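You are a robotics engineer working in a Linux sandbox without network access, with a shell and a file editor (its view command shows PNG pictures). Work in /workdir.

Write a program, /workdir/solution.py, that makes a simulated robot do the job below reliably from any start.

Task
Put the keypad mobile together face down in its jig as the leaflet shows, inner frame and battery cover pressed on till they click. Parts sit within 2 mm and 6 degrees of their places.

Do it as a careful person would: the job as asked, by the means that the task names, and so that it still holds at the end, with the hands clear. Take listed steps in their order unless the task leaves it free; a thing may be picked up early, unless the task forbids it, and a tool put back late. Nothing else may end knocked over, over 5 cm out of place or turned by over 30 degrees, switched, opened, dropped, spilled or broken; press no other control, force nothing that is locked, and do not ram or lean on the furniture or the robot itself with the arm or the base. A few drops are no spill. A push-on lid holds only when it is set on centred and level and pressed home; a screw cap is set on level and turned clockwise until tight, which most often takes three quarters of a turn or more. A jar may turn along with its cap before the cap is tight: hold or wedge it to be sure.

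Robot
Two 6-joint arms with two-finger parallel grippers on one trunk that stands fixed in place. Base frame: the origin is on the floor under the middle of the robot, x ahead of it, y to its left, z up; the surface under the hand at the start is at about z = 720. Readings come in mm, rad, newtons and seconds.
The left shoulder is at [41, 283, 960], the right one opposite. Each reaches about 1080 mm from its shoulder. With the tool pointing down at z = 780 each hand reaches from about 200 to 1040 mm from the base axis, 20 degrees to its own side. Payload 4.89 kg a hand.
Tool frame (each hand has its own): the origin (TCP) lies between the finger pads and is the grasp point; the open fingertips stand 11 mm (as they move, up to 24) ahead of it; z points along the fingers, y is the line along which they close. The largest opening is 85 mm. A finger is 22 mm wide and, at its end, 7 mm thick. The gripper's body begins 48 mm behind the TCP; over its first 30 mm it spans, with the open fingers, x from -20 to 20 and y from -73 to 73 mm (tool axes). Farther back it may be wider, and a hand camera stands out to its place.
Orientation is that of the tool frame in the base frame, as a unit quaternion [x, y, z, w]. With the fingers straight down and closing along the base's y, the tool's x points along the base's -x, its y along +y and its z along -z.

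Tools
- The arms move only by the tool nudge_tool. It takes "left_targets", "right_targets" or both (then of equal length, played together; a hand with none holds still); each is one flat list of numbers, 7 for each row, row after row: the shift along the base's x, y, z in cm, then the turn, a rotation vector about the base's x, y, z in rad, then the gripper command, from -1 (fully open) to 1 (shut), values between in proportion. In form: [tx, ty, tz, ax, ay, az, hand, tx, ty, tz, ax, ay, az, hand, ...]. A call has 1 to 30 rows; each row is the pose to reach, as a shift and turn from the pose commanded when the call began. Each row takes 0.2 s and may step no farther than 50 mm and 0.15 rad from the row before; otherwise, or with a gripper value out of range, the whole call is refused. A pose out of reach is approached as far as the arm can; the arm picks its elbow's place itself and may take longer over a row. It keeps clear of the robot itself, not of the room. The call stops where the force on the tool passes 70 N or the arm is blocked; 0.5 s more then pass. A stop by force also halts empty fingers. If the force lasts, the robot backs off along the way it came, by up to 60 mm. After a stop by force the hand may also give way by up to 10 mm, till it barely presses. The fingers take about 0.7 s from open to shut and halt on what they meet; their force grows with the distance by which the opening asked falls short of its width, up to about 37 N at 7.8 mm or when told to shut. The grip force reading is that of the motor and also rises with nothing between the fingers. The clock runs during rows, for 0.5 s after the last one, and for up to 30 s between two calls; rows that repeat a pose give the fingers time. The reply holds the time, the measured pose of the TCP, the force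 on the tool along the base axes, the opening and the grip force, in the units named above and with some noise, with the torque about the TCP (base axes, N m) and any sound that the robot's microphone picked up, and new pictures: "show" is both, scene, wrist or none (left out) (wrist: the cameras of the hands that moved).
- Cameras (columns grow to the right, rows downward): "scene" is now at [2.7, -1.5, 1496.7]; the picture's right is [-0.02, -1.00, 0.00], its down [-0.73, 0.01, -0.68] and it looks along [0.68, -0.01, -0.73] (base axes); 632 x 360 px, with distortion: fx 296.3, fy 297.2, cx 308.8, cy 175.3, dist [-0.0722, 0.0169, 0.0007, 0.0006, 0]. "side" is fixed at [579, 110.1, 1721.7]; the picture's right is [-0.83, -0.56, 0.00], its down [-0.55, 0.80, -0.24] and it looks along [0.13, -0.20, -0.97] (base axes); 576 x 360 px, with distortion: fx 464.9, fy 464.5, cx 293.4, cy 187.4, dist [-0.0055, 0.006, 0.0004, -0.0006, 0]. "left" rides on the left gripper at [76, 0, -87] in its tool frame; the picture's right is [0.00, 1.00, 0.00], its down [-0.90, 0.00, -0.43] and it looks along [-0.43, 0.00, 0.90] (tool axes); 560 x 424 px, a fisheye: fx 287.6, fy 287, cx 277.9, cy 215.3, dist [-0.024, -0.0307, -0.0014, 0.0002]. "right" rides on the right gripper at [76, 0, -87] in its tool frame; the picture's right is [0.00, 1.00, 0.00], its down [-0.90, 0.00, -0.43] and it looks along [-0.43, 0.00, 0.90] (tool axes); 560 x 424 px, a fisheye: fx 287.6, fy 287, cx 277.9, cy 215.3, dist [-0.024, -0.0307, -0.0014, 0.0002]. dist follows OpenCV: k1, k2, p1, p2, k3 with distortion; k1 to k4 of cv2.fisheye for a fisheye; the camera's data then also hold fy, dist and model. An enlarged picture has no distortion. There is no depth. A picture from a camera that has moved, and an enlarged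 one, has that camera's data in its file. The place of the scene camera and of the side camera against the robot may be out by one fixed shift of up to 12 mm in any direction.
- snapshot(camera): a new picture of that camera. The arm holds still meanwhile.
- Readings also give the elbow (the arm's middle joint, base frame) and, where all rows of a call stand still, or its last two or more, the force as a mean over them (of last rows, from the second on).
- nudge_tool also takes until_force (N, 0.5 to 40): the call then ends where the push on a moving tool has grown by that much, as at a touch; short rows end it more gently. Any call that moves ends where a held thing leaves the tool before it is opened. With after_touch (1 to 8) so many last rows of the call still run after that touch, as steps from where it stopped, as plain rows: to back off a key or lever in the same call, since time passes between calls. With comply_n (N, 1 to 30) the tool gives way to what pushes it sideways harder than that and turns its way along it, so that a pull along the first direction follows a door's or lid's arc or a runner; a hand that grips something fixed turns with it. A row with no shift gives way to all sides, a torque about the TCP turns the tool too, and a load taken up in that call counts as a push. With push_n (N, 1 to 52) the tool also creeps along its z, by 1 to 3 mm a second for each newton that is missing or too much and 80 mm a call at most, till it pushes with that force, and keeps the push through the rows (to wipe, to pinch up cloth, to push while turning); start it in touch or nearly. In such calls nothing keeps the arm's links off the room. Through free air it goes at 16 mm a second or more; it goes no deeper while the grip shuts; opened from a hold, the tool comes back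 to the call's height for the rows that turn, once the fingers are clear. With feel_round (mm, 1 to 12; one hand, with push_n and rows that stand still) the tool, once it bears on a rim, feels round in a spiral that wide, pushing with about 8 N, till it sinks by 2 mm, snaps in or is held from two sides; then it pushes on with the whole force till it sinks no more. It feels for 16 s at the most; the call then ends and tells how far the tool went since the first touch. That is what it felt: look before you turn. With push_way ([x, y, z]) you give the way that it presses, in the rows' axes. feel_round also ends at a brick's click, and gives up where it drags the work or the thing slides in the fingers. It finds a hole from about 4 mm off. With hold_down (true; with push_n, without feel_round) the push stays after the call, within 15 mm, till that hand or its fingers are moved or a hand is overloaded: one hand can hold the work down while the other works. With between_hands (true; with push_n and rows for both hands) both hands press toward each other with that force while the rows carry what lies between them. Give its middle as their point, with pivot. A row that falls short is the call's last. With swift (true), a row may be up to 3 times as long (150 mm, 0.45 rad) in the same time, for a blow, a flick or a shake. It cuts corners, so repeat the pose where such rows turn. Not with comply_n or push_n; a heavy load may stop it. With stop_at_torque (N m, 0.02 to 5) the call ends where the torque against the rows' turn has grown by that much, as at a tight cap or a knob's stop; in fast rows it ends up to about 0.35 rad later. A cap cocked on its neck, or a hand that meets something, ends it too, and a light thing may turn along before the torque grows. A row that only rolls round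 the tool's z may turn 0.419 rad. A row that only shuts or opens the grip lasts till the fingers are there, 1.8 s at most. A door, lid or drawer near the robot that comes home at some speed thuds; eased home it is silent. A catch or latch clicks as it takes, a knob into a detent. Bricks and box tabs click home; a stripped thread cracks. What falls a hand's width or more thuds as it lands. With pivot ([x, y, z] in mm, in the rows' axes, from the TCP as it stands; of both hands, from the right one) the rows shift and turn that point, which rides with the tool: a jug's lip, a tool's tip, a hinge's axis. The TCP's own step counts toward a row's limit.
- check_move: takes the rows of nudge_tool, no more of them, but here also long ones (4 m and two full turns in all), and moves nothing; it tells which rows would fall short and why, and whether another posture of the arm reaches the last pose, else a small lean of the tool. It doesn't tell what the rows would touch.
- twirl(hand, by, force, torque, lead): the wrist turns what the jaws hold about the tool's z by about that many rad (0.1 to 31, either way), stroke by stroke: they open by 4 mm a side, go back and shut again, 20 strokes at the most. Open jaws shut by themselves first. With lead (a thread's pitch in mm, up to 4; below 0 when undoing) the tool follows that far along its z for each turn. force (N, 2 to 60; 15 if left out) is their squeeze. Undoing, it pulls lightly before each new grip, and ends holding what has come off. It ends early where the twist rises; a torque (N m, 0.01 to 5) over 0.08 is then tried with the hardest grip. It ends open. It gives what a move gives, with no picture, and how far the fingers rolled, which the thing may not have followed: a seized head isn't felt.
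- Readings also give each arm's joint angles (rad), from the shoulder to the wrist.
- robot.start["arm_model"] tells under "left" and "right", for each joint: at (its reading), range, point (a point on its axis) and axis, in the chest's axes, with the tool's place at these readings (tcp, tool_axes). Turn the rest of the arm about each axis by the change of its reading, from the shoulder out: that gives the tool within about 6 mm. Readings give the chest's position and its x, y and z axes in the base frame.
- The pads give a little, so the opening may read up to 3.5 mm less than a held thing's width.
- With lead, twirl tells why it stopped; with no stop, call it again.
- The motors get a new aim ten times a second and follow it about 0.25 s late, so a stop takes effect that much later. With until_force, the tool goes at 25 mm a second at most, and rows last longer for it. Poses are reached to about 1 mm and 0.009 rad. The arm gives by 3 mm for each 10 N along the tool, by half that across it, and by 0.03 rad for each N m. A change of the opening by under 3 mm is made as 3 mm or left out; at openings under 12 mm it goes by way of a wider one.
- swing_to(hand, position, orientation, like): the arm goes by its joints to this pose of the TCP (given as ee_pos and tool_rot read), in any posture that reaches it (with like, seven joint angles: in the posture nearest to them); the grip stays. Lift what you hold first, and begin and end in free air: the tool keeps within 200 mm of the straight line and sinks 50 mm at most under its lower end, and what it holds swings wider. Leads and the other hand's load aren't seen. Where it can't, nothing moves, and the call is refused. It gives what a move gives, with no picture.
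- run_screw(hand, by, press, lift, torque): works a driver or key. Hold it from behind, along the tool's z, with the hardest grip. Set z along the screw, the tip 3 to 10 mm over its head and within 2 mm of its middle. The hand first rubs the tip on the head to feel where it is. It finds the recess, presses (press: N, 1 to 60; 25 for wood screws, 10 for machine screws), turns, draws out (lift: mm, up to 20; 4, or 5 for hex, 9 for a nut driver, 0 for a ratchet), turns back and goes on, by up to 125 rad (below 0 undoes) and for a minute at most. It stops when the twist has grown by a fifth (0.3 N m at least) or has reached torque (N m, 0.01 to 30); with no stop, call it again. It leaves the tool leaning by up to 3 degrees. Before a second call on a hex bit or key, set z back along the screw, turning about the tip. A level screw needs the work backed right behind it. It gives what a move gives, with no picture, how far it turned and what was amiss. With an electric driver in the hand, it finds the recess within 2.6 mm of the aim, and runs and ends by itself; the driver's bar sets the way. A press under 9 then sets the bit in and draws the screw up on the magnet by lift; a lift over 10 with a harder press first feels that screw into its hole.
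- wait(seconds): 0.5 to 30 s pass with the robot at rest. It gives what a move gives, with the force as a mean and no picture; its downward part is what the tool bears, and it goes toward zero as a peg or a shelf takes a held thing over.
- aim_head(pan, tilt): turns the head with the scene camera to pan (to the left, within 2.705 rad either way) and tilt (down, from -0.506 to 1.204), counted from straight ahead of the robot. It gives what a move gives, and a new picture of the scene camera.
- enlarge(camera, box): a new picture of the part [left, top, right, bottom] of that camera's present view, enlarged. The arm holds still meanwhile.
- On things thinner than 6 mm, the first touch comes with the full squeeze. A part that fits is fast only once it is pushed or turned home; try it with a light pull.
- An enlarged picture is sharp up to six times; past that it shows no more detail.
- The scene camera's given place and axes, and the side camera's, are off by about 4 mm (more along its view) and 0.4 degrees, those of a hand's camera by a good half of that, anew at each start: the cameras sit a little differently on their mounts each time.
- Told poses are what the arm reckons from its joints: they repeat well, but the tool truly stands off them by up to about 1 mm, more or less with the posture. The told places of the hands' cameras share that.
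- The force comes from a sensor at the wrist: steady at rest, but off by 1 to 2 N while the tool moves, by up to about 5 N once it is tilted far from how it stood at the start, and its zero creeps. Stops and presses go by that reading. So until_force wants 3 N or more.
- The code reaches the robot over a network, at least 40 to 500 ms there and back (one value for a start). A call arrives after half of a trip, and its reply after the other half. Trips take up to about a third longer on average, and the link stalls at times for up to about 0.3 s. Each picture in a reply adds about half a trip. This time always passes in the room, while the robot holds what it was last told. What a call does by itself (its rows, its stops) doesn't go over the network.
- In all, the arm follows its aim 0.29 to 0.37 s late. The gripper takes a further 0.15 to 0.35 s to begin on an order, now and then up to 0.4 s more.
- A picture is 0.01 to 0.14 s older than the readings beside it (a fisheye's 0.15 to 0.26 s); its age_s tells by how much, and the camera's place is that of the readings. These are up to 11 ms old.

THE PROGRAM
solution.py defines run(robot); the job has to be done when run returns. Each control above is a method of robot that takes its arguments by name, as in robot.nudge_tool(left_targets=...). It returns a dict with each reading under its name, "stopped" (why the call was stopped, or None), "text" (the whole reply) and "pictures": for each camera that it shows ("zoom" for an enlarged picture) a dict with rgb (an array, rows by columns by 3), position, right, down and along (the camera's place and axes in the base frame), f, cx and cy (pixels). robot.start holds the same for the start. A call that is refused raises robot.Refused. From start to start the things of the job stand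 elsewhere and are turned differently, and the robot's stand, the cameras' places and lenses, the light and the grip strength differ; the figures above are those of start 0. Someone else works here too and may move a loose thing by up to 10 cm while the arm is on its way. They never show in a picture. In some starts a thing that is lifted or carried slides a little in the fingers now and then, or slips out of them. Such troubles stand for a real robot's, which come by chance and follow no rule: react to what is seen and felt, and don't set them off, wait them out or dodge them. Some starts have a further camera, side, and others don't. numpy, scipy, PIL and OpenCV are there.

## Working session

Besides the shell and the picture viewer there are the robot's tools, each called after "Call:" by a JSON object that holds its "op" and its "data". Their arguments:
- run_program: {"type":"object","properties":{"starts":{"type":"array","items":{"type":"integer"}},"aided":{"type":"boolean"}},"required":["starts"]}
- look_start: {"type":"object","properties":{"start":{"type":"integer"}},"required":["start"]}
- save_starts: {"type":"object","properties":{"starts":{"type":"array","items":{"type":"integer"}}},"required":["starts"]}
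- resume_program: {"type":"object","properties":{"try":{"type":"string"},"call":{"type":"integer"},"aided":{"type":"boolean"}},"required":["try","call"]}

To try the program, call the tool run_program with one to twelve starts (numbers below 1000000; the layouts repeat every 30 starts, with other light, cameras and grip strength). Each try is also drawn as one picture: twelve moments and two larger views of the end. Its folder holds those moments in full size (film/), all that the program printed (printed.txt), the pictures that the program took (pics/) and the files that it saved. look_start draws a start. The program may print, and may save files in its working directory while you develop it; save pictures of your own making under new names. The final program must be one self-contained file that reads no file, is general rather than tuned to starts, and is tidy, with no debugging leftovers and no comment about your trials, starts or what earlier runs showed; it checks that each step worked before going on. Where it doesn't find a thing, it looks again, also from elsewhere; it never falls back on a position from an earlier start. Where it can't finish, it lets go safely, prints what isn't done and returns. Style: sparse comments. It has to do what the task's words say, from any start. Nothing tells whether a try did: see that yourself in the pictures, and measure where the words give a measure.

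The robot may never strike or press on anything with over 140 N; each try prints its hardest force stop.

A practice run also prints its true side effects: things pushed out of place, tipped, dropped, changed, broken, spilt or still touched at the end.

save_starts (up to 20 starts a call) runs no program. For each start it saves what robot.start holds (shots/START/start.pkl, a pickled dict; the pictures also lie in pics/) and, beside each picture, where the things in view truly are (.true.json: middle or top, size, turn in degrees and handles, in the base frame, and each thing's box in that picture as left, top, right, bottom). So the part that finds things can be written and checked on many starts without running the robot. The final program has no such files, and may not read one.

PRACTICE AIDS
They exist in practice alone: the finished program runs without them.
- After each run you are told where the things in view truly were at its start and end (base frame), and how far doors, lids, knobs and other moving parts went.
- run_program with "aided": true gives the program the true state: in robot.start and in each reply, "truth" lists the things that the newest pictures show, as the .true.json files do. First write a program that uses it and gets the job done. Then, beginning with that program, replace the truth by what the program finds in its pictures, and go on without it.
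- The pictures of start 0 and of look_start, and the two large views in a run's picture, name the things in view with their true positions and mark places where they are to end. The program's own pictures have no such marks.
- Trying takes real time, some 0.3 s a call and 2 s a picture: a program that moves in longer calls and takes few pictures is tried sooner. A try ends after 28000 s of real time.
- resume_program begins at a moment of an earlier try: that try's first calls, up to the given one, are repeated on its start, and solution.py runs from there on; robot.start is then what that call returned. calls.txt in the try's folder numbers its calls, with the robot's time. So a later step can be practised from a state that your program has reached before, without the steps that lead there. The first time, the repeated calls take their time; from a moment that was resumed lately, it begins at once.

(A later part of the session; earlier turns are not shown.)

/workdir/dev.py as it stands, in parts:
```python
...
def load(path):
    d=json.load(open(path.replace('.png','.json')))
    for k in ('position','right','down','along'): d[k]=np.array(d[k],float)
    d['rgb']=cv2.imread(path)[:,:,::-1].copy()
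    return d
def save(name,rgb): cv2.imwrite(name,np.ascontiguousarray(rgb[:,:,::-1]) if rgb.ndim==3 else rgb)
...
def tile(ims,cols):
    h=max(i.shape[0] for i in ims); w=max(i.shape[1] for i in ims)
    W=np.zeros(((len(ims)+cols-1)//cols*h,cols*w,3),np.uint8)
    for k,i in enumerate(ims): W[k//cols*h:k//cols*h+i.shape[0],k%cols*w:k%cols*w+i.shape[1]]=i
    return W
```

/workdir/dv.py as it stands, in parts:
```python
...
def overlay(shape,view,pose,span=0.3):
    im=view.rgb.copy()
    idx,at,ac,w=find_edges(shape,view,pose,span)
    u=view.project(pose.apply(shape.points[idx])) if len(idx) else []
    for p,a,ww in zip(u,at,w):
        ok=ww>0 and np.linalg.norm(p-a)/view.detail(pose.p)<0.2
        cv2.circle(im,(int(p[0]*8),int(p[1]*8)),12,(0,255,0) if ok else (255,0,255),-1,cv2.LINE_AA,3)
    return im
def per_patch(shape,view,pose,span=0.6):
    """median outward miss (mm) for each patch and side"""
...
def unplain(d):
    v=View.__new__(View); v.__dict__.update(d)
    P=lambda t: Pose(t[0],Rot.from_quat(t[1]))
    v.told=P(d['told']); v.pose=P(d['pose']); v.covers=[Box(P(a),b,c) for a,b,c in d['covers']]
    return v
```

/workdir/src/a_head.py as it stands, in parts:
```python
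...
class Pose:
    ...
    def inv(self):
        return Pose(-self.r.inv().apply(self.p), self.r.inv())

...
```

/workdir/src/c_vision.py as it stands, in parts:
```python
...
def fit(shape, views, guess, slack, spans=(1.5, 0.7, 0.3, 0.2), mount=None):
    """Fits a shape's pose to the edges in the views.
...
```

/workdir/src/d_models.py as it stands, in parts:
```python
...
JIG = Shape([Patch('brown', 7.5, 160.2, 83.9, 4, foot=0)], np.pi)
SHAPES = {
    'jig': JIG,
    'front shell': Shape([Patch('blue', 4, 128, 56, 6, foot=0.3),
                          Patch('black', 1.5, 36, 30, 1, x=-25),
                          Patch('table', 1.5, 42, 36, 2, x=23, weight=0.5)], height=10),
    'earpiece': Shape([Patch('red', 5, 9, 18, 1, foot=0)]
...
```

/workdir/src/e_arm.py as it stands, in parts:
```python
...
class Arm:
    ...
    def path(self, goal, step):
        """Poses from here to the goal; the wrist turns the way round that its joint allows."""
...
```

```bash
cd /workdir && cat src/h_job.py devlog.py dv.py dev.py
```

```text
# ---------------------------------------------------------------- the job

TRAVEL = TABLE + 130


class Job:
    def __init__(self, robot):
        self.robot = robot
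        self.arms = [Arm(robot, side) for side in ('left', 'right')]
        self.bench = Bench()
        self.working = None

    # moving about

    def rise(self, arm):
        if arm.aim.p[2] < TRAVEL:
            arm.go(Pose([*arm.aim.p[:2], TRAVEL], arm.aim.r))

    def park(self, arm):
        self.rise(arm)
        arm.go(arm.rest, 85)

    def travel(self, arm, goal, width=None):
        """Brings an empty hand to a pose, well above everything."""
        if self.working is not arm:
            for other in self.arms:
                if other is not arm:
                    self.park(other)
            self.working = arm
        above = Pose([*goal.p[:2], max(goal.p[2], TRAVEL)], goal.r)
        stopped = None
        if np.linalg.norm((goal.p - arm.aim.p)[:2]) > 15 or (goal.r * arm.aim.r.inv()).magnitude() > 0.2:
            self.rise(arm)
            stopped = arm.go(above, width)
        stopped = stopped or arm.go(goal, width, hold=1)
        if stopped:
            raise Trouble(f'the {arm.side} arm was stopped: {stopped}')

    # looking round

    def overview(self, aside=0.0):
        views = []
        for arm in self.arms:
            y = (-200 + aside) * arm.mirror[1]
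            for x, lean, near, far in ((605, 0, 430, 790), (870, -0.12, 740, 1120)):
                self.travel(arm, Pose([x + aside / 2, y, 1000], pointing_down(0, lean)), 85)
                views.append((arm, arm.look([[a + aside / 2, y + b, TABLE] for a, w in ((near, 150), (far, 250)) for b in (-w, w)])))
        return views

    def calibrate(self, arm):
        jig = self.bench.jig
        middle = arm.within_reach(Pose([*jig.p[:2], TRAVEL], DOWN)).p
        for extra in (0.0, 0.4):
            views = []
            for yaw, aside in ((-1.9, 0), (0, 0), (0, 80), (1.9, 0)):
                self.travel(arm, Pose(middle - aside * arm.mirror * [0.2, 1, 0], pointing_down(yaw + extra)), 85)
                views.append(arm.look(JIG.box(jig, 8).corners()))
            seen, mount, support = calibrate(views, jig)
            if support > 0.75:
                arm.mount = mount
                return seen
        raise Trouble(f'the {arm.side} camera does not show the jig clearly')

    def gauge(self, arm, jig):
        """Sets the camera's height on the hand: the table must be seen where it is felt."""
        for place in self.bench.free_places(None):
            start = Pose(place + (tip(0) + 8) * UP, DOWN)
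            if arm.reaches(start.moved(30 * UP)):
                self.travel(arm, start.moved(10 * UP), 0)
                arm.go(start)
                if arm.touch(14) and abs(arm.floor() - TABLE) < 3:
                    lift = arm.floor() - jig.p[2]
                    arm.mount = arm.mount.moved(arm.camera.r.inv().apply(-lift * UP))
                    return jig.moved(lift * UP)
        raise Trouble('no bare table within reach')

    def survey(self, names, aside=0.0):
        views = self.overview(aside)
        self.bench.chart([view for _, view in views], names)

    def prepare(self):
        bench = self.bench
        for aside in (0, 70, -70):
            views = self.overview(aside)
            bench.jig = bench.find_jig([view for _, view in views])
            if bench.jig:
                break
        else:
            raise Trouble('the jig is not to be seen')
        jigs = {}
        for arm in self.arms[::-1]:
            jigs[arm] = self.calibrate(arm)
        for arm, view in views:
            view.pose = (view.told @ arm.mount).moved((TABLE - jigs[arm].p[2]) * UP)
        bench.jig = Pose([*jigs[arm].p[:2], TABLE], turn(jigs[arm].yaw))
        bench.chart([view for _, view in views], [part.name for part in STEPS])
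        for arm in self.arms:
            self.gauge(arm, jigs[arm])

    # planning

    def seat(self, part, held=None):
        """Where a part goes; of places that look alike, the one that leaves the closing line across the phone."""
        return self.bench.pose(part.guide) @ part.seat

    def seats(self, grasp):
        part = grasp.part
        seat = self.seat(part)
        return [seat @ Pose([0, 0, 0], turn(k * np.pi / 2)) for k in range(4)
                if (k + grasp.quarter) % 2 == 0 and (part.shape.period < 2 or k * np.pi / 2 % part.shape.period < 0.01)]

    def plan(self, part):
        """The cheapest grasp with the place that it brings the part to: its seat, or else a stop on the way."""
        bench, pose = self.bench, self.bench.loose[part.name]
        around = bench.obstacles(part.name, 2)
        inside = [SHAPES[name].box(at, 1) for name, at in bench.fitted.items() if SHAPES[name].size[0] < 85]
        if part.guide == 'front shell' and not part.clicks:
            inside += [Box(bench.fitted['front shell'], *post) for post in SHELL_POSTS]
        stops = [Pose(place, turn(yaw)) for place in bench.free_places(part)[:8] for yaw in (bench.jig.yaw, pose.yaw)]
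        best = (np.inf, None, None)
        for direct in (True, False):
            for grasp in grasps(part, self.arms, direct):
                arm, cost = grasp.arm, grasp.cost + 30 * (not direct)
                if cost >= best[0]:
                    break
                tool = grasp.tool(pose)
                if not (arm.reaches(tool, 2) and arm.reaches(tool.moved(20 * UP))):
                    continue
                cost += grasp.clash(tool, around, bench, grasp.opening) + (arm is not self.working)
                for k, goal in enumerate(self.seats(grasp) if direct else stops):
                    there = grasp.tool(goal)
                    if cost + k / 2 < best[0] and arm.reaches(there, 2) and arm.reaches(there.moved(20 * UP)):
                        outward = (there @ arm.camera).p - bench.jig.p
                        total = (cost + k / 2 + grasp.clash(there, inside if direct else around, bench, grasp.width + 5)
                                 + direct * np.linalg.norm(outward[:2]) / 20)
                        if total < best[0]:
                            best = (total, grasp, goal)
        if best[1] is None:
            raise Trouble(f'the {part.name} lies out of reach')
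        return best[1:]

    # handling

    def pick(self, grasp):
        """Grips a part; returns its pose in the hand, or None if it has to be planned anew."""
        part, arm, bench = grasp.part, grasp.arm, self.bench
        shape, known = part.shape, bench.loose[part.name]
        self.travel(arm, grasp.tool(known).moved(45 * UP), grasp.opening)
        view = arm.look(shape.box(known, 10).corners())
        pose, match = spot(shape, view, known, 10, 0.3)
        if match < 0.55:
            raise Trouble(f'the {part.name} is not where it was')
        if shape.period < 0.1:
            pose = Pose(pose.p, known.r)
        bench.loose[part.name] = pose = Pose([*pose.p[:2], known.p[2]], turn(pose.yaw))
        if np.linalg.norm(pose.p - known.p) > 4 or abs(wrap(pose.yaw - known.yaw)) > 0.15:
            return None
        tool, base = grasp.tool(pose), pose.p[2] - TABLE
        above = Pose([*tool.p[:2], TABLE + 12 - low_corner(tool.r, arm.width)[2]], tool.r)
        arm.settle(above, 0.7)
        if not arm.touch(17) or abs(arm.floor() - TABLE) > 2.5:
            raise Trouble(f'the fingers do not find the table beside the {part.name}')
        floor = arm.floor()
        arm.settle(Pose([*tool.p[:2], floor + max(base + grasp.hold, 0.2) - low_corner(tool.r, grasp.width - 2)[2]], tool.r))
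        arm.jaws(0)
        if not grasp.width - 5 < arm.width < grasp.width / np.cos(grasp.skew) + 3 + 22 * abs(np.tan(grasp.skew)):
            raise Trouble(f'the fingers missed the {part.name}')
        pose = Pose([*pose.p[:2], floor + base], pose.r)
        view = arm.look(shape.box(pose, 5).corners())
        pose, match = spot(shape, view, pose, 5, 0.2 + abs(grasp.skew), 0.05, 0.005 if part.long else 0.002)
        if match < 0.5:
            raise Trouble(f'the {part.name} is not seen between the fingers')
        if shape.period < 0.1:
            pose = Pose(pose.p, known.r)
        return arm.tool.inv() @ pose

    def carry(self, arm, held, goal):
        """Lifts the held part to the goal's height, draws it clear, and takes it there."""
        start = arm.aim.moved((goal @ held).p * UP - (arm.aim @ held).p * UP)
        way = (goal @ held).p - (start @ held).p
        for pose in (start, start.moved(way * min(0.5, 60 / (np.linalg.norm(way) + 1)))):
            stopped = arm.go(pose, step=25)
            if stopped:
                raise Trouble(stopped)
        stopped = arm.go(goal, step=25, hold=1)
        if stopped:
            raise Trouble(stopped)

    def fitted_boxes(self, guide):
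        names = list(self.bench.fitted)
        return [SHAPES[name].box(self.bench.fitted[name], 0.8) for name in names[names.index(guide) + 1 if guide in names else 0:]]

    def lookout(self, part, arm, held, seat):
        """A pose near the seat from which the camera sees enough of the guide past the held part."""
        guide, pose = SHAPES[part.guide], self.bench.pose(part.guide)
        points = pose.apply(guide.points[guide.outer & ~guide.foot])
        normals = np.abs(guide.normals[guide.outer & ~guide.foot, :2])
        above = (seat @ held.inv()).moved(20 * UP)
        best = (-np.inf, above)
        for along, across in product(range(-60, 61, 15), (0, -70)):
            tool = arm.within_reach(above.moved(pose.r.apply([along, across, 0])))
            view = View(arm.lens, covers=hand_boxes(tool, arm.width) + [part.shape.box(tool @ held, 1.5)])
            view.pose = tool @ arm.camera
            ends, sides = normals[view.sees(points, view.project(points), 12)].sum(0) / normals.sum(0)
            score = min(ends, 0.45) + min(sides, 0.45) - np.linalg.norm(tool.p - above.p) / 400
            best = max(best, (score, tool), key=lambda b: b[0])
        return best[1]

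    def sight(self, part, arm, covers, also):
        """Measures the guide; returns the view too."""
        guide, known = SHAPES[part.guide], self.bench.pose(part.guide)
        view = arm.look(np.vstack([arm.in_sight(known.apply(guide.points)), also]))
        bare, view.covers = view.covers, view.covers + covers + self.fitted_boxes(part.guide)
        pose, match = spot(guide, view, known, 4, 0.02, 1.0, 0.002)
        view.covers = bare
        if match < 0.5:
            raise Trouble(f'the {part.guide} is not seen in its place')
        return pose, view

    def release(self, arm, width):
        arm.jaws(width + 5)
        arm.go(arm.aim.moved(14 * UP), step=7)

    def place(self, grasp, held, seat):
        part, arm, bench = grasp.part, grasp.arm, self.bench
        on_guide = bench.pose(part.guide).inv() @ seat
        self.carry(arm, held, self.lookout(part, arm, held, seat))
        box = part.shape.box(arm.tool @ held, 1.5)
        guide, view = self.sight(part, arm, [box], box.corners())
        now, match = spot(part.shape, view, arm.tool @ held, 3, 0.1, *((1.0, 0.03) if part.long else (0.05, 0.002)))
        slid = np.linalg.norm(now.p - (arm.tool @ held).p)
        if match < 0.5 or (slid > 0.8 and not part.long):
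            raise Trouble(f'the {part.name} has moved in the fingers')
        if part.shape.period < 0.1:
            now = Pose(now.p, (arm.tool @ held).r)
        held = arm.tool.inv() @ now
        goal = guide @ on_guide @ held.inv()
        arm.go(goal.moved(20 * UP))
        arm.settle(goal.moved(8 * UP))
        arm.touch(12, 6)
        proud = arm.tool.p[2] - goal.p[2]
        note('proud', part.name, proud, arm.tool.p - goal.p, arm.force, slid)
        self.release(arm, grasp.width)
        del bench.loose[part.name]
        bench.fitted[part.name] = Pose(self.seat(part).p, self.seat(part).r)
        if part.clicks:
            self.press(part, arm)

    def press(self, part, arm):
        top = self.seat(part) @ Pose([0, 0, part.shape.height])
        for x in (0, -40, 40):
            start = arm.within_reach(Pose(top.apply([x, 0, 6 + tip(0)]), pointing_down(heading(arm.aim.r))))
            arm.go(arm.aim.moved(10 * UP), 0)
            arm.go(start.moved(10 * UP), 0, hold=3)
            arm.go(start)
            arm.touch(14, 4)
            note('touch', arm.floor() - self.seat(part).p[2])
            arm.touch(18, 35)
            note('press', arm.floor() - self.seat(part).p[2], arm.force, [l for l in arm.said.split('\n') if 'joint' not in l and 'left_' not in l and 'right_' not in l and 'chest' not in l])
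            arm.go(start)

    def set_down(self, grasp, held, place):
        part, arm = grasp.part, grasp.arm
        goal = place @ held.inv()
        self.carry(arm, held, goal.moved(40 * UP))
        arm.go(goal.moved(5 * UP))
        if not arm.touch(10):
            raise Trouble('no table under the hand')
        self.release(arm, grasp.opening - 5)
        self.bench.loose[part.name] = place

    def fit_part(self, part):
        for _ in range(6):
            grasp, goal = self.plan(part)
            note('plan', part.name, grasp.arm.side, grasp.direct, grasp.quarter, np.degrees(grasp.lean), grasp.shift, np.degrees(grasp.skew))
            held = self.pick(grasp)
            if held and grasp.direct:
                return self.place(grasp, held, goal)
            if held:
                self.set_down(grasp, held, goal)
        raise Trouble(f'the {part.name} could not be fitted')


def run(robot):
    job = Job(robot)
    try:
        job.prepare()
        for part in STEPS:
            job.fit_part(part)
    except Trouble as trouble:
        print('Not done:', trouble)
    for arm in job.arms:
        job.park(arm)


# ---- development hooks
import pickle as _pk, time as _tm, traceback as _tb
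np.set_printoptions(precision=2, suppress=True, linewidth=200)
_LOG, _TXT, _ST = [], [], {}
def _f(a):
    if isinstance(a, (float, np.floating)): return '%.2f' % a
    if isinstance(a, Pose): return '%s y%.1f t%.1f' % (a.p, np.degrees(a.yaw), np.degrees(a.tilt))
    return str(a)
def note(*a):
    _TXT.append('[%d] ' % _ST.get('n', 0) + ' '.join(_f(x) for x in a))
def _pp(p): return (p.p, p.r.as_quat())
def _plain(v):
    d = dict(v.__dict__)
    for k in ('told', 'pose'): d[k] = _pp(d[k])
    d['covers'] = [(_pp(b.pose), b.low, b.high) for b in d['covers']]
    return d
_spot = spot
def spot(shape, view, near, *a, **k):
    pose, match = _spot(shape, view, near, *a, **k)
    name = [n for n, s in SHAPES.items() if s is shape][0]
    who = _tb.extract_stack()[-2].name
    if who not in ('<listcomp>', 'calibrate'):
        note('  spot#%d' % len(_LOG), who, name, pose, 'd', pose.p - near.p, 'm', match)
    _LOG.append(dict(name=name, who=who, view=_plain(view), near=_pp(near), args=a, pose=_pp(pose), match=match))
    return pose, match
_chart = Bench.chart
def _chart2(self, views, names):
    t = _tm.time(); _chart(self, views, names)
    _ST.setdefault('charts', []).append(([_plain(v) for v in views], _pp(self.jig)))
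    note('chart %.0fs' % (_tm.time() - t), 'missing', [n for n in names if n not in self.loose], 'jig', self.jig)
Bench.chart = _chart2
class _Robot:
    def __init__(s, r): s.r = r; s.start = r.start; s.Refused = r.Refused
    def __getattr__(s, name):
        f = getattr(s.r, name)
        def call(**k):
            _ST['n'] = _ST.get('n', 0) + 1
            res = f(**k)
            if res.get('stopped') and 'as much as was asked' not in res['stopped']: note('  STOP', res['stopped'][:200])
            for l in res['text'].split('\n'):
                if 'sound' in l or 'heard' in l or 'click' in l or 'thud' in l: note('  SOUND', l[:200])
            if res.get('truth'): _ST['truth'] = res['truth']
            return res
        return call
_run = run
def run(robot):
    t = _tm.time()
    try:
        _run(_Robot(robot))
    except Exception:
        print(_tb.format_exc()[-1500:])
    finally:
        open('notes.txt', 'w').write('\n'.join(_TXT) + '\n')
        _pk.dump(dict(log=_LOG, charts=_ST.get('charts')), open('log.pkl', 'wb'))
        print('real %.0fs cpu %.0fs' % (_tm.time() - t, _tm.process_time()))
import pickle, time, glob, sys, os
for _f in sorted(glob.glob('/workdir/src/[a-z]_*.py')): exec(compile(open(_f).read(),_f,'exec'))
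from dev import tile, save, load, grid
def key(n): return [k for k in SHAPES if n.endswith(k)][-1] if n!='jig' else n
def overlay(shape,view,pose,span=0.3):
    im=view.rgb.copy()
    idx,at,ac,w=find_edges(shape,view,pose,span)
    u=view.project(pose.apply(shape.points[idx])) if len(idx) else []
    for p,a,ww in zip(u,at,w):
        ok=ww>0 and np.linalg.norm(p-a)/view.detail(pose.p)<0.2
        cv2.circle(im,(int(p[0]*8),int(p[1]*8)),12,(0,255,0) if ok else (255,0,255),-1,cv2.LINE_AA,3)
    return im
def per_patch(shape,view,pose,span=0.6):
    """median outward miss (mm) for each patch and side"""
    idx,at,ac,w=find_edges(shape,view,pose,span)
    P=pose.apply(shape.points[idx]); u=view.project(P)
    k=((view.project(P+0.1*pose.r.apply(shape.normals[idx]))-u)*ac).sum(1)*10
    m=((at-u)*ac).sum(1)/k
    out={}
    for p in np.unique(shape.patch[idx]):
        row=[]
        for n in ((-1,0),(1,0),(0,-1),(0,1)):
            s=(shape.patch[idx]==p)&(shape.normals[idx,:2]@n>0.85)&(w>0.3)&~shape.foot[idx]
            row.append(np.median(m[s]) if s.sum() else np.nan)
        out[p]=np.array(row)
    return out
def unplain(d):
    v=View.__new__(View); v.__dict__.update(d)
    P=lambda t: Pose(t[0],Rot.from_quat(t[1]))
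    v.told=P(d['told']); v.pose=P(d['pose']); v.covers=[Box(P(a),b,c) for a,b,c in d['covers']]
    return v
import json, numpy as np, cv2
from lib0 import *
def load(path):
    d=json.load(open(path.replace('.png','.json')))
    for k in ('position','right','down','along'): d[k]=np.array(d[k],float)
    d['rgb']=cv2.imread(path)[:,:,::-1].copy()
    return d
def save(name,rgb): cv2.imwrite(name,np.ascontiguousarray(rgb[:,:,::-1]) if rgb.ndim==3 else rgb)
def rect(pic, pose, z, xr, yr, s):
    """picture rectified on the plane z, x to the right, y up"""
    xs=np.arange(xr[0],xr[1],1/s); ys=np.arange(yr[1],yr[0],-1/s)
    X,Y=np.meshgrid(xs,ys); c,sn=np.cos(pose[2]),np.sin(pose[2])
    P=np.stack([pose[0]+c*X-sn*Y,pose[1]+sn*X+c*Y,np.full(X.shape,z)],-1).reshape(-1,3)
    u=project(pic,P).reshape(X.shape+(2,)).astype(np.float32)
    return cv2.remap(pic['rgb'],u[...,0],u[...,1],cv2.INTER_CUBIC)
def grid(im,xr,yr,s,step=5):
    im=im.copy()
    for x in range(int(np.ceil(xr[0]/step)*step),int(xr[1])+1,step):
        c=int(round((x-xr[0])*s)); cv2.line(im,(c,0),(c,8),(255,255,0),1); cv2.putText(im,str(x),(c-8,20),0,0.35,(255,255,0))
        for y in range(int(np.ceil(yr[0]/step)*step),int(yr[1])+1,step):
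            r=int(round((yr[1]-y)*s)); cv2.circle(im,(c,r),1,(255,0,0),-1)
    for y in range(int(np.ceil(yr[0]/step)*step),int(yr[1])+1,step):
        r=int(round((yr[1]-y)*s)); cv2.putText(im,str(y),(2,r+4),0,0.35,(255,255,0))
    return im
def tile(ims,cols):
    h=max(i.shape[0] for i in ims); w=max(i.shape[1] for i in ims)
    W=np.zeros(((len(ims)+cols-1)//cols*h,cols*w,3),np.uint8)
    for k,i in enumerate(ims): W[k//cols*h:k//cols*h+i.shape[0],k%cols*w:k%cols*w+i.shape[1]]=i
    return W
```

```bash
cd /workdir && ls runs/ runs/010_start0 && cat runs/010_start0/notes.txt && cat runs/010_start0/printed.txt && tail -5 runs/010_start0/calls.txt
```

```text
runs/:
002_start0
003_start0
004_start0
005_start0
006_start0
007_start0
008_start0
009_start13
009_start14
009_start2
009_start4
009_start9
010_start0

runs/010_start0:
calls.txt
film
film.png
log.pkl
notes.txt
pics
printed.txt
solution.py
[38] chart 32s missing [] jig [790.64  18.17 720.  ] y-89.9 t0.0
[48] plan front shell right True 0 0.00 0.00 0.00
[52]   spot#8 pick front shell [ 709.01 -134.99  720.71] y3.6 t0.1 d [0.59 0.17 0.71] m 0.91
[60]   spot#9 pick front shell [ 708.99 -135.85  720.1 ] y3.8 t0.0 d [-0.03 -0.86  0.02] m 0.85
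[64]   spot#10 sight jig [790.88  18.53 720.49] y-90.4 t0.0 d [0.24 0.36 0.49] m 0.88
[64]   spot#11 place front shell [790.51  17.61 756.55] y-90.0 t0.3 d [ 0.66 -1.26  0.96] m 0.92
[70] proud front shell 0.56 [-0.02  0.2   0.56] [-0.7 -0.4  1.2] 1.71
[72] plan earpiece left False 1 0.00 0.00 0.00
[77]   spot#12 pick earpiece [812.91 244.42 719.96] y-19.5 t0.0 d [ 0.27  0.25 -0.04] m 0.99
[82]   spot#13 pick earpiece [812.61 245.06 719.04] y-20.1 t0.0 d [-0.31  0.64 -0.  ] m 1.00
[89] plan earpiece left True 2 0.00 -7.50 0.00
[93]   spot#14 pick earpiece [679.94  17.75 719.89] y-89.8 t0.0 d [-0.7  -0.42 -0.11] m 0.84
[98]   spot#15 pick earpiece [679.45  18.63 719.09] y-89.3 t0.0 d [-0.5   0.87  0.  ] m 0.81
[102]   spot#16 sight front shell [789.59  19.94 735.73] y-90.4 t0.0 d [-1.06  1.77 -0.27] m 0.87
[102]   spot#17 place earpiece [790.01  71.71 757.58] y-90.6 t0.1 d [ 0.25 -0.61 -0.  ] m 0.97
[106] proud earpiece -0.07 [ 0.69  0.09 -0.07] [0.6 0.4 1.3] 0.66
[108] plan charging socket left True 0 0.00 -7.50 0.00
[112]   spot#18 pick charging socket [532.04 -43.79 719.92] y-48.1 t0.0 d [-1.6   2.04 -0.08] m 0.83
[117]   spot#19 pick charging socket [531.77 -45.11 719.23] y-47.9 t0.0 d [-0.27 -1.32 -0.  ] m 0.99
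[121]   spot#20 sight front shell [788.55  20.04 735.6 ] y-90.2 t0.0 d [-2.09  1.87 -0.4 ] m 0.94
[121]   spot#21 place charging socket [789.8  -36.95 757.14] y-90.5 t0.1 d [-0.05 -0.62  0.  ] m 0.96
[127] proud charging socket 0.51 [ 0.19 -0.15  0.51] [1.2 0.1 1. ] 0.62
[129] plan display left True 2 0.00 0.00 0.00
[133]   spot#22 pick display [927.21 146.09 720.06] y146.0 t0.1 d [1.19 0.23 0.06] m 0.98
[138]   spot#23 pick display [927.23 145.13 719.23] y145.5 t0.0 d [ 0.02 -0.97  0.  ] m 0.54
[142]   spot#24 sight front shell [789.13  17.9  735.69] y-90.2 t0.0 d [-1.51 -0.27 -0.31] m 0.69
[142]   spot#25 place display [789.26  43.33 757.24] y-90.2 t0.1 d [-0.81  0.36  0.01] m 0.96
Not done: the display has moved in the fingers
real 221s cpu 37s
141 261.4 s nudge_tool
142 261.5 s enlarge
143 262.8 s nudge_tool
144 267.6 s nudge_tool
145 268.5 s nudge_tool
```

View /workdir/start0/pics/000_side.png

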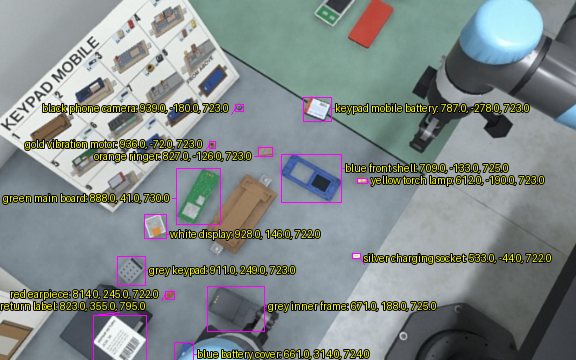

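```bash
cd /workdir && cat > show.py <<'EOF'
import sys
from dv import *
run=sys.argv[1]; ids=[int(a) for a in sys.argv[2:]]
L=pickle.load(open(glob.glob(f'/workdir/runs/{run}*/log.pkl')[0],'rb'))['log']
P=lambda t: Pose(t[0],Rot.from_quat(t[1]))
ims=[]
for i in ids:
    e=L[i]; v=unplain(e['view']); im=overlay(SHAPES[e['name']],v,P(e['pose']))
    cv2.putText(im,'%d %s %s %.2f'%(i,e['who'],e['name'],e['match']),(4,16),0,0.5,(255,255,0),1,cv2.LINE_AA)
    ims.append(im)
save('/workdir/tmp/show.png',tile(ims,3 if len(ims)>4 else 2))
EOF
python show.py 010 22 23 24 25 20 16
```

```text
(no output)
```

View /workdir/tmp/show.png

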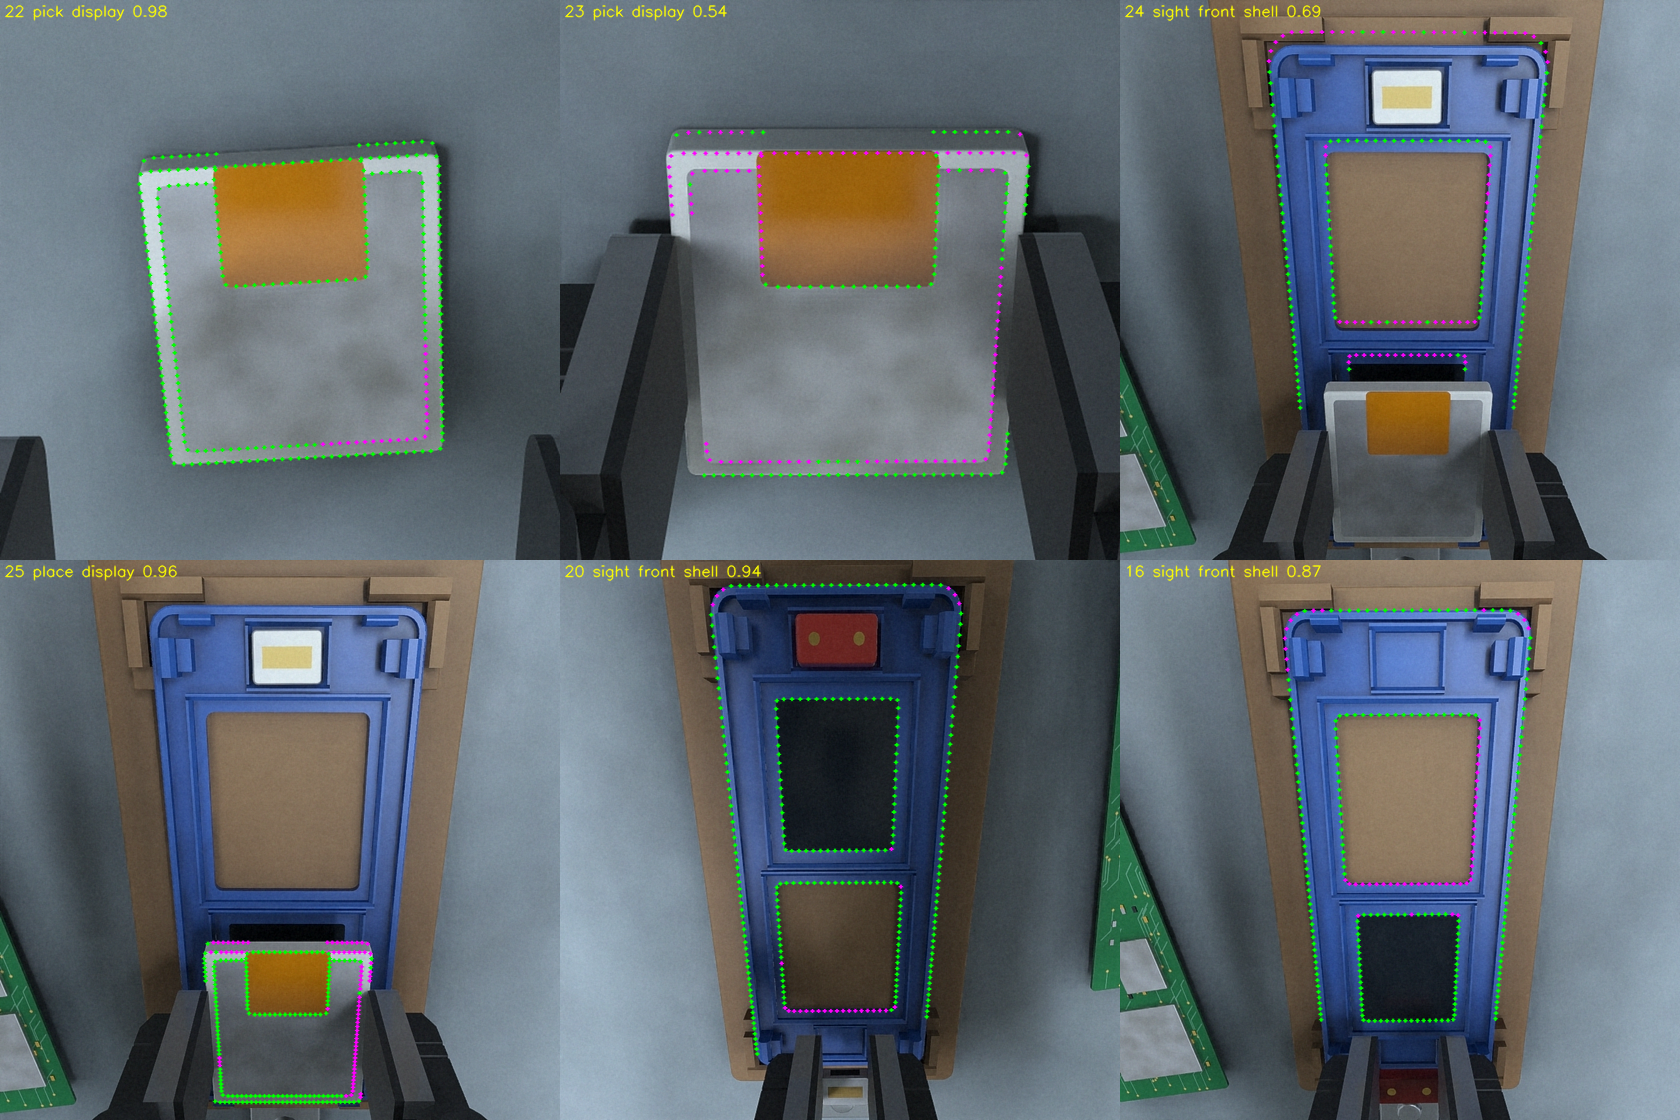

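```bash
cd /workdir && cat > tmp/z1.py <<'EOF'
import sys; sys.path.insert(0,'/workdir')
from dv import *
np.set_printoptions(precision=2, suppress=True, linewidth=200)
L=pickle.load(open(glob.glob(f'/workdir/runs/010*/log.pkl')[0],'rb'))['log']
P=lambda t: Pose(t[0],Rot.from_quat(t[1]))
for i,e in enumerate(L):
    if i<8: continue
    v=unplain(e['view']); sh=SHAPES[e['name']]
    p0=P(e['pose'])
    p,s,iv,_=fit(sh,[v],p0,[3,3,3,.002,.002,.1],(1.5,.7,.4,.3,.3))
    p2,s2,iv,_=fit(sh,[v],p0,[3,3,3,.05,.05,.1],(1.5,.7,.4,.3,.3))
    print(i,e['who'],e['name'],p0.p,'%.2f'%e['match'],'| free z',p.p-p0.p,'%.2f'%s,'| free all',p2.p-p0.p,np.degrees((p2.r*p0.r.inv()).as_rotvec()),'%.2f'%s2)
    if e['name'] in('display','front shell'): print('    ',per_patch(sh,v,p))
EOF
python tmp/z1.py
```

```text
8 pick front shell [ 709.01 -134.99  720.71] 0.91 | free z [-0.07 -0.    0.21] 0.92 | free all [-0.08 -0.    0.23] [-0.12  0.04 -0.  ] 0.92
     {np.int64(0): array([  nan, -0.  ,  0.01,  0.01]), np.int64(1): array([-0.03, -0.02, -0.06, -0.06]), np.int64(2): array([-0.1 ,   nan,  0.16, -0.29])}
9 pick front shell [ 708.99 -135.85  720.1 ] 0.85 | free z [-0.05 -0.    0.33] 0.85 | free all [-0.06 -0.01  0.34] [ 0.05 -0.05 -0.04] 0.85
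     {np.int64(0): array([ nan,  nan, 0.  , 0.01]), np.int64(1): array([ 0.1 ,  0.01, -0.02, -0.03]), np.int64(2): array([-0.07,  0.  , -0.21, -0.26])}
10 sight jig [790.88  18.53 720.49] 0.88 | free z [-0.01  0.    0.03] 0.89 | free all [-0.02  0.01 -0.02] [ 0.06 -0.18 -0.  ] 0.88
11 place front shell [790.51  17.61 756.55] 0.92 | free z [0.01 0.02 0.05] 0.92 | free all [0.01 0.02 0.07] [-0.09 -0.12  0.03] 0.91
     {np.int64(0): array([ 0.42,   nan,  0.  , -0.  ]), np.int64(1): array([-0.04,  0.01, -0.02, -0.07]), np.int64(2): array([-0.19,   nan, -0.17, -0.32])}
12 pick earpiece [812.91 244.42 719.96] 0.99 | free z [ 0.04  0.11 -0.24] 1.00 | free all [ 0.06  0.13 -0.52] [-0.83  0.28 -0.02] 1.00
13 pick earpiece [812.61 245.06 719.04] 1.00 | free z [ 0.02  0.07 -0.1 ] 1.00 | free all [ 0.1   0.38 -0.48] [ 0.6   0.14 -0.  ] 0.97
14 pick earpiece [679.94  17.75 719.89] 0.84 | free z [-0.01  0.57 -1.03] 0.99 | free all [-0.03  0.58 -0.9 ] [ 1.04  0.18 -0.04] 0.82
15 pick earpiece [679.45  18.63 719.09] 0.81 | free z [ 0.   -0.18  0.23] 0.75 | free all [-0.01  0.39 -0.77] [-2.31 -0.01 -0.12] 0.96
16 sight front shell [789.59  19.94 735.73] 0.87 | free z [-0.   -0.   -0.01] 0.86 | free all [ 0.   -0.02 -0.01] [ 0.14  0.13 -0.  ] 0.86
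     {np.int64(0): array([  nan,  0.02, -0.02, -0.  ]), np.int64(1): array([ 0.06, -0.19, -0.04, -0.02]), np.int64(2): array([-0.41, -0.01, -0.62, -0.05])}
17 place earpiece [790.01  71.71 757.58] 0.97 | free z [ 0.    1.22 -1.5 ] 0.97 | free all [ 0.    1.24 -1.5 ] [ 0.22 -0.01  0.36] 0.96
18 pick charging socket [532.04 -43.79 719.92] 0.83 | free z [ 0.36 -0.41 -0.99] 0.86 | free all [ 0.4  -0.5  -1.02] [-0.84 -0.41 -0.12] 0.86
19 pick charging socket [531.77 -45.11 719.23] 0.99 | free z [ 0.19 -0.18 -0.33] 1.00 | free all [ 0.22 -0.22 -0.34] [-0.37 -0.34  0.02] 0.98
20 sight front shell [788.55  20.04 735.6 ] 0.94 | free z [ 0.    0.   -0.01] 0.94 | free all [-0.02  0.02  0.01] [-0.1  -0.53 -0.01] 0.94
     {np.int64(0): array([0.02,  nan, 0.  , 0.01]), np.int64(1): array([-0.07, -0.05, -0.01, -0.1 ]), np.int64(2): array([-0.1 ,  0.  , -0.07, -0.11])}
21 place charging socket [789.8  -36.95 757.14] 0.96 | free z [ 0.04 -0.72 -0.88] 0.98 | free all [ 0.06 -0.95 -1.08] [-0.7  -0.1   0.28] 0.98
22 pick display [927.21 146.09 720.06] 0.98 | free z [-0.02  0.01  0.05] 0.98 | free all [-0.09  0.08  0.21] [0.31 0.09 0.03] 0.98
     {np.int64(0): array([-0.03,   nan,  0.  , -0.01]), np.int64(1): array([nan, nan, nan, nan]), np.int64(2): array([ 0.11, -0.01,  0.03,  0.06])}
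23 pick display [927.23 145.13 719.23] 0.54 | free z [-0.65  0.29  0.77] 0.96 | free all [-0.94  0.45  1.22] [ 0.23  0.4  -0.09] 0.96
     {np.int64(0): array([-0.02,   nan, -0.02, -0.01]), np.int64(1): array([nan, nan, nan, nan]), np.int64(2): array([ 0.16, -0.02,  0.04,  0.06])}
24 sight front shell [789.13  17.9  735.69] 0.69 | free z [-0.    0.   -0.01] 0.70 | free all [-0.01  0.01  0.06] [ 0.2 -0.3 -0. ] 0.70
     {np.int64(0): array([  nan, -0.22,  0.  ,  0.01]), np.int64(1): array([  nan,  0.66, -0.29, -0.19]), np.int64(2): array([  nan,  0.  , -0.61, -0.02])}
25 place display [789.26  43.33 757.24] 0.96 | free z [-0.09 -0.44  0.63] 0.99 | free all [-0.1  -0.64  0.84] [-0.41  0.18  0.11] 0.99
     {np.int64(0): array([-0.12,   nan,  0.  , -0.01]), np.int64(1): array([nan, nan, nan, nan]), np.int64(2): array([ 0.04, -0.01,  0.04,  0.04])}
```

```bash
cd /workdir && cat > tmp/z2.py <<'EOF'
import sys; sys.path.insert(0,'/workdir')
from dv import *
np.set_printoptions(precision=2, suppress=True, linewidth=200)
L=pickle.load(open(glob.glob(f'/workdir/runs/010*/log.pkl')[0],'rb'))['log']
P=lambda t: Pose(t[0],Rot.from_quat(t[1]))
for i in range(8): print(i,P(L[i]['pose']).p,L[i]['match'])
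ims=[]
for i in (16,20,24):
    e=L[i]; v=unplain(e['view']); p0=P(e['pose'])
    g=Pose([*p0.p[:2],719.5],p0.r)
    p,s,iv,_=fit(JIG,[v],g,[3,3,.3,.002,.002,.1],(4,2.5,1.5,.7,.4,.3,.3))
    print(i,p0.p,p.p,s,iv,per_patch(JIG,v,p))
    ims.append(overlay(JIG,v,p))
for i in (10,1,5):
    e=L[i]; v=unplain(e['view']); ims.append(overlay(JIG,v,P(e['pose'])))
save('/workdir/tmp/show.png',tile(ims,3))
EOF
python tmp/z2.py; python -c "
import json,glob
for f in glob.glob('/workdir/shots/0/pics/*side*.true.json'):
    for t in json.load(open(f)) if isinstance(json.load(open(f)),list) else json.load(open(f)).get('things',[]): print(t)
" | cut -c1-220 | head -20
```

```text
0 [787.81  18.7  719.28] 0.9916666666666667
1 [791.63  15.4  718.92] 1.0
2 [792.2   15.2  718.94] 0.94
3 [792.96  19.9  719.1 ] 0.9833333333333333
4 [789.2   19.02 721.56] 0.9416666666666667
5 [789.94  19.96 720.94] 1.0
6 [790.29  19.44 721.24] 1.0
7 [788.49  20.07 721.25] 0.9458333333333333
16 [789.59  19.94 735.73] [789.56  19.92 719.58] 1.0 0.5916666666666667 {np.int64(0): array([nan, nan, -0.,  0.])}
20 [788.55  20.04 735.6 ] [788.93  20.07 719.24] 1.0 0.5791666666666667 {np.int64(0): array([  nan,   nan, -0.01, -0.04])}
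24 [789.13  17.9  735.69] [789.46  17.88 719.43] 1.0 0.4166666666666667 {np.int64(0): array([nan, nan, -0., -0.])}
{'name': 'blue front shell', 'centre': [709.0, -133.0, 725.0], 'size': [128.0, 56.0, 10.0], 'yaw': 4.0, 'tilt': 0, 'foot_top_z': [720.0, 730.0], 'box': [281, 154, 341, 202]}
{'name': 'red earpiece', 'centre': [814.0, 245.0, 722.0], 'size': [9.0, 18.0, 5.0], 'yaw': -19.0, 'tilt': 0, 'foot_top_z': [720.0, 725.0], 'box': [165, 291, 174, 299]}
{'name': 'silver charging socket', 'centre': [533.0, -44.0, 722.0], 'size': [10.0, 14.0, 5.0], 'yaw': -48.0, 'tilt': 0, 'foot_top_z': [720.0, 725.0], 'box': [352, 253, 360, 258]}
{'name': 'white display', 'centre': [928.0, 146.0, 722.0], 'size': [42.0, 36.0, 5.0], 'yaw': 146.0, 'tilt': 0, 'foot_top_z': [720.0, 725.0], 'box': [144, 214, 166, 238]}
{'name': 'grey keypad', 'centre': [911.0, 249.0, 723.0], 'size': [46.0, 40.0, 7.0], 'yaw': 83.0, 'tilt': 0, 'foot_top_z': [720.0, 727.0], 'box': [117, 256, 145, 285]}
{'name': 'green main board', 'centre': [888.0, 41.0, 730.0], 'size': [120.0, 44.0, 3.0], 'yaw': -82.0, 'tilt': 0, 'foot_top_z': [728.0, 731.0], 'box': [176, 168, 220, 224]}
{'name': 'yellow torch lamp', 'centre': [612.0, -190.0, 723.0], 'size': [9.0, 20.0, 6.0], 'yaw': 129.0, 'tilt': 0, 'foot_top_z': [720.0, 725.0], 'box': [357, 178, 367, 183]}
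{'name': 'black phone camera', 'centre': [939.0, -180.0, 723.0], 'size': [12.0, 12.0, 5.0], 'yaw': -93.0, 'tilt': 0, 'foot_top_z': [720.0, 725.0], 'box': [235, 104, 243, 111]}
{'name': 'gold vibration motor', 'centre': [936.0, -72.0, 723.0], 'size': [13.0, 13.0, 6.0], 'yaw': -107.0, 'tilt': 0, 'foot_top_z': [720.0, 725.0], 'box': [209, 141, 215, 148]}
{'name': 'orange ringer', 'centre': [827.0, -126.0, 723.0], 'size': [16.0, 30.0, 6.0], 'yaw': 133.0, 'tilt': 0, 'foot_top_z': [720.0, 725.0], 'box': [258, 147, 272, 156]}
{'name': 'keypad mobile battery', 'centre': [787.0, -278.0, 723.0], 'size': [52.0, 44.0, 6.0], 'yaw': 12.0, 'tilt': 0, 'foot_top_z': [720.0, 725.0], 'box': [303, 97, 331, 121]}
{'name': 'grey inner frame', 'centre': [671.0, 188.0, 725.0], 'size': [128.0, 56.0, 9.0], 'yaw': 8.0, 'tilt': 0, 'foot_top_z': [720.0, 729.0], 'box': [207, 286, 264, 331]}
{'name': 'blue battery cover', 'centre': [661.0, 314.0, 724.0], 'size': [128.0, 56.0, 7.0], 'yaw': -168.0, 'tilt': 0, 'foot_top_z': [720.0, 727.0], 'box': [174, 342, 193, 366]}
{'name': 'return label', 'centre': [823.0, 355.0, 795.0], 'size': [60.0, 80.0, 0.0], 'yaw': -90.0, 'tilt': 0, 'foot_top_z': [795.0, 796.0], 'box': [93, 315, 146, 367]}
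{'name': 'brown mailer right inner wall', 'centre': [672.0, 417.0, 721.0], 'handles': [[672.0, 395.0, 721.0]], 'moves': 'turns', 'axis': [-1.0, 0.0, 0.0], 'pivot': [672.0, 446.0, 721.0], 'now': 0.0, 'shut_open': [90.0, 0
{'name': 'brown mailer right wall top', 'centre': [672.0, 449.0, 721.0], 'moves': 'turns', 'axis': [-1.0, 0.0, 0.0], 'pivot': [672.0, 453.0, 721.0], 'now': 0.0, 'shut_open': [90.0, 0.0]}
```

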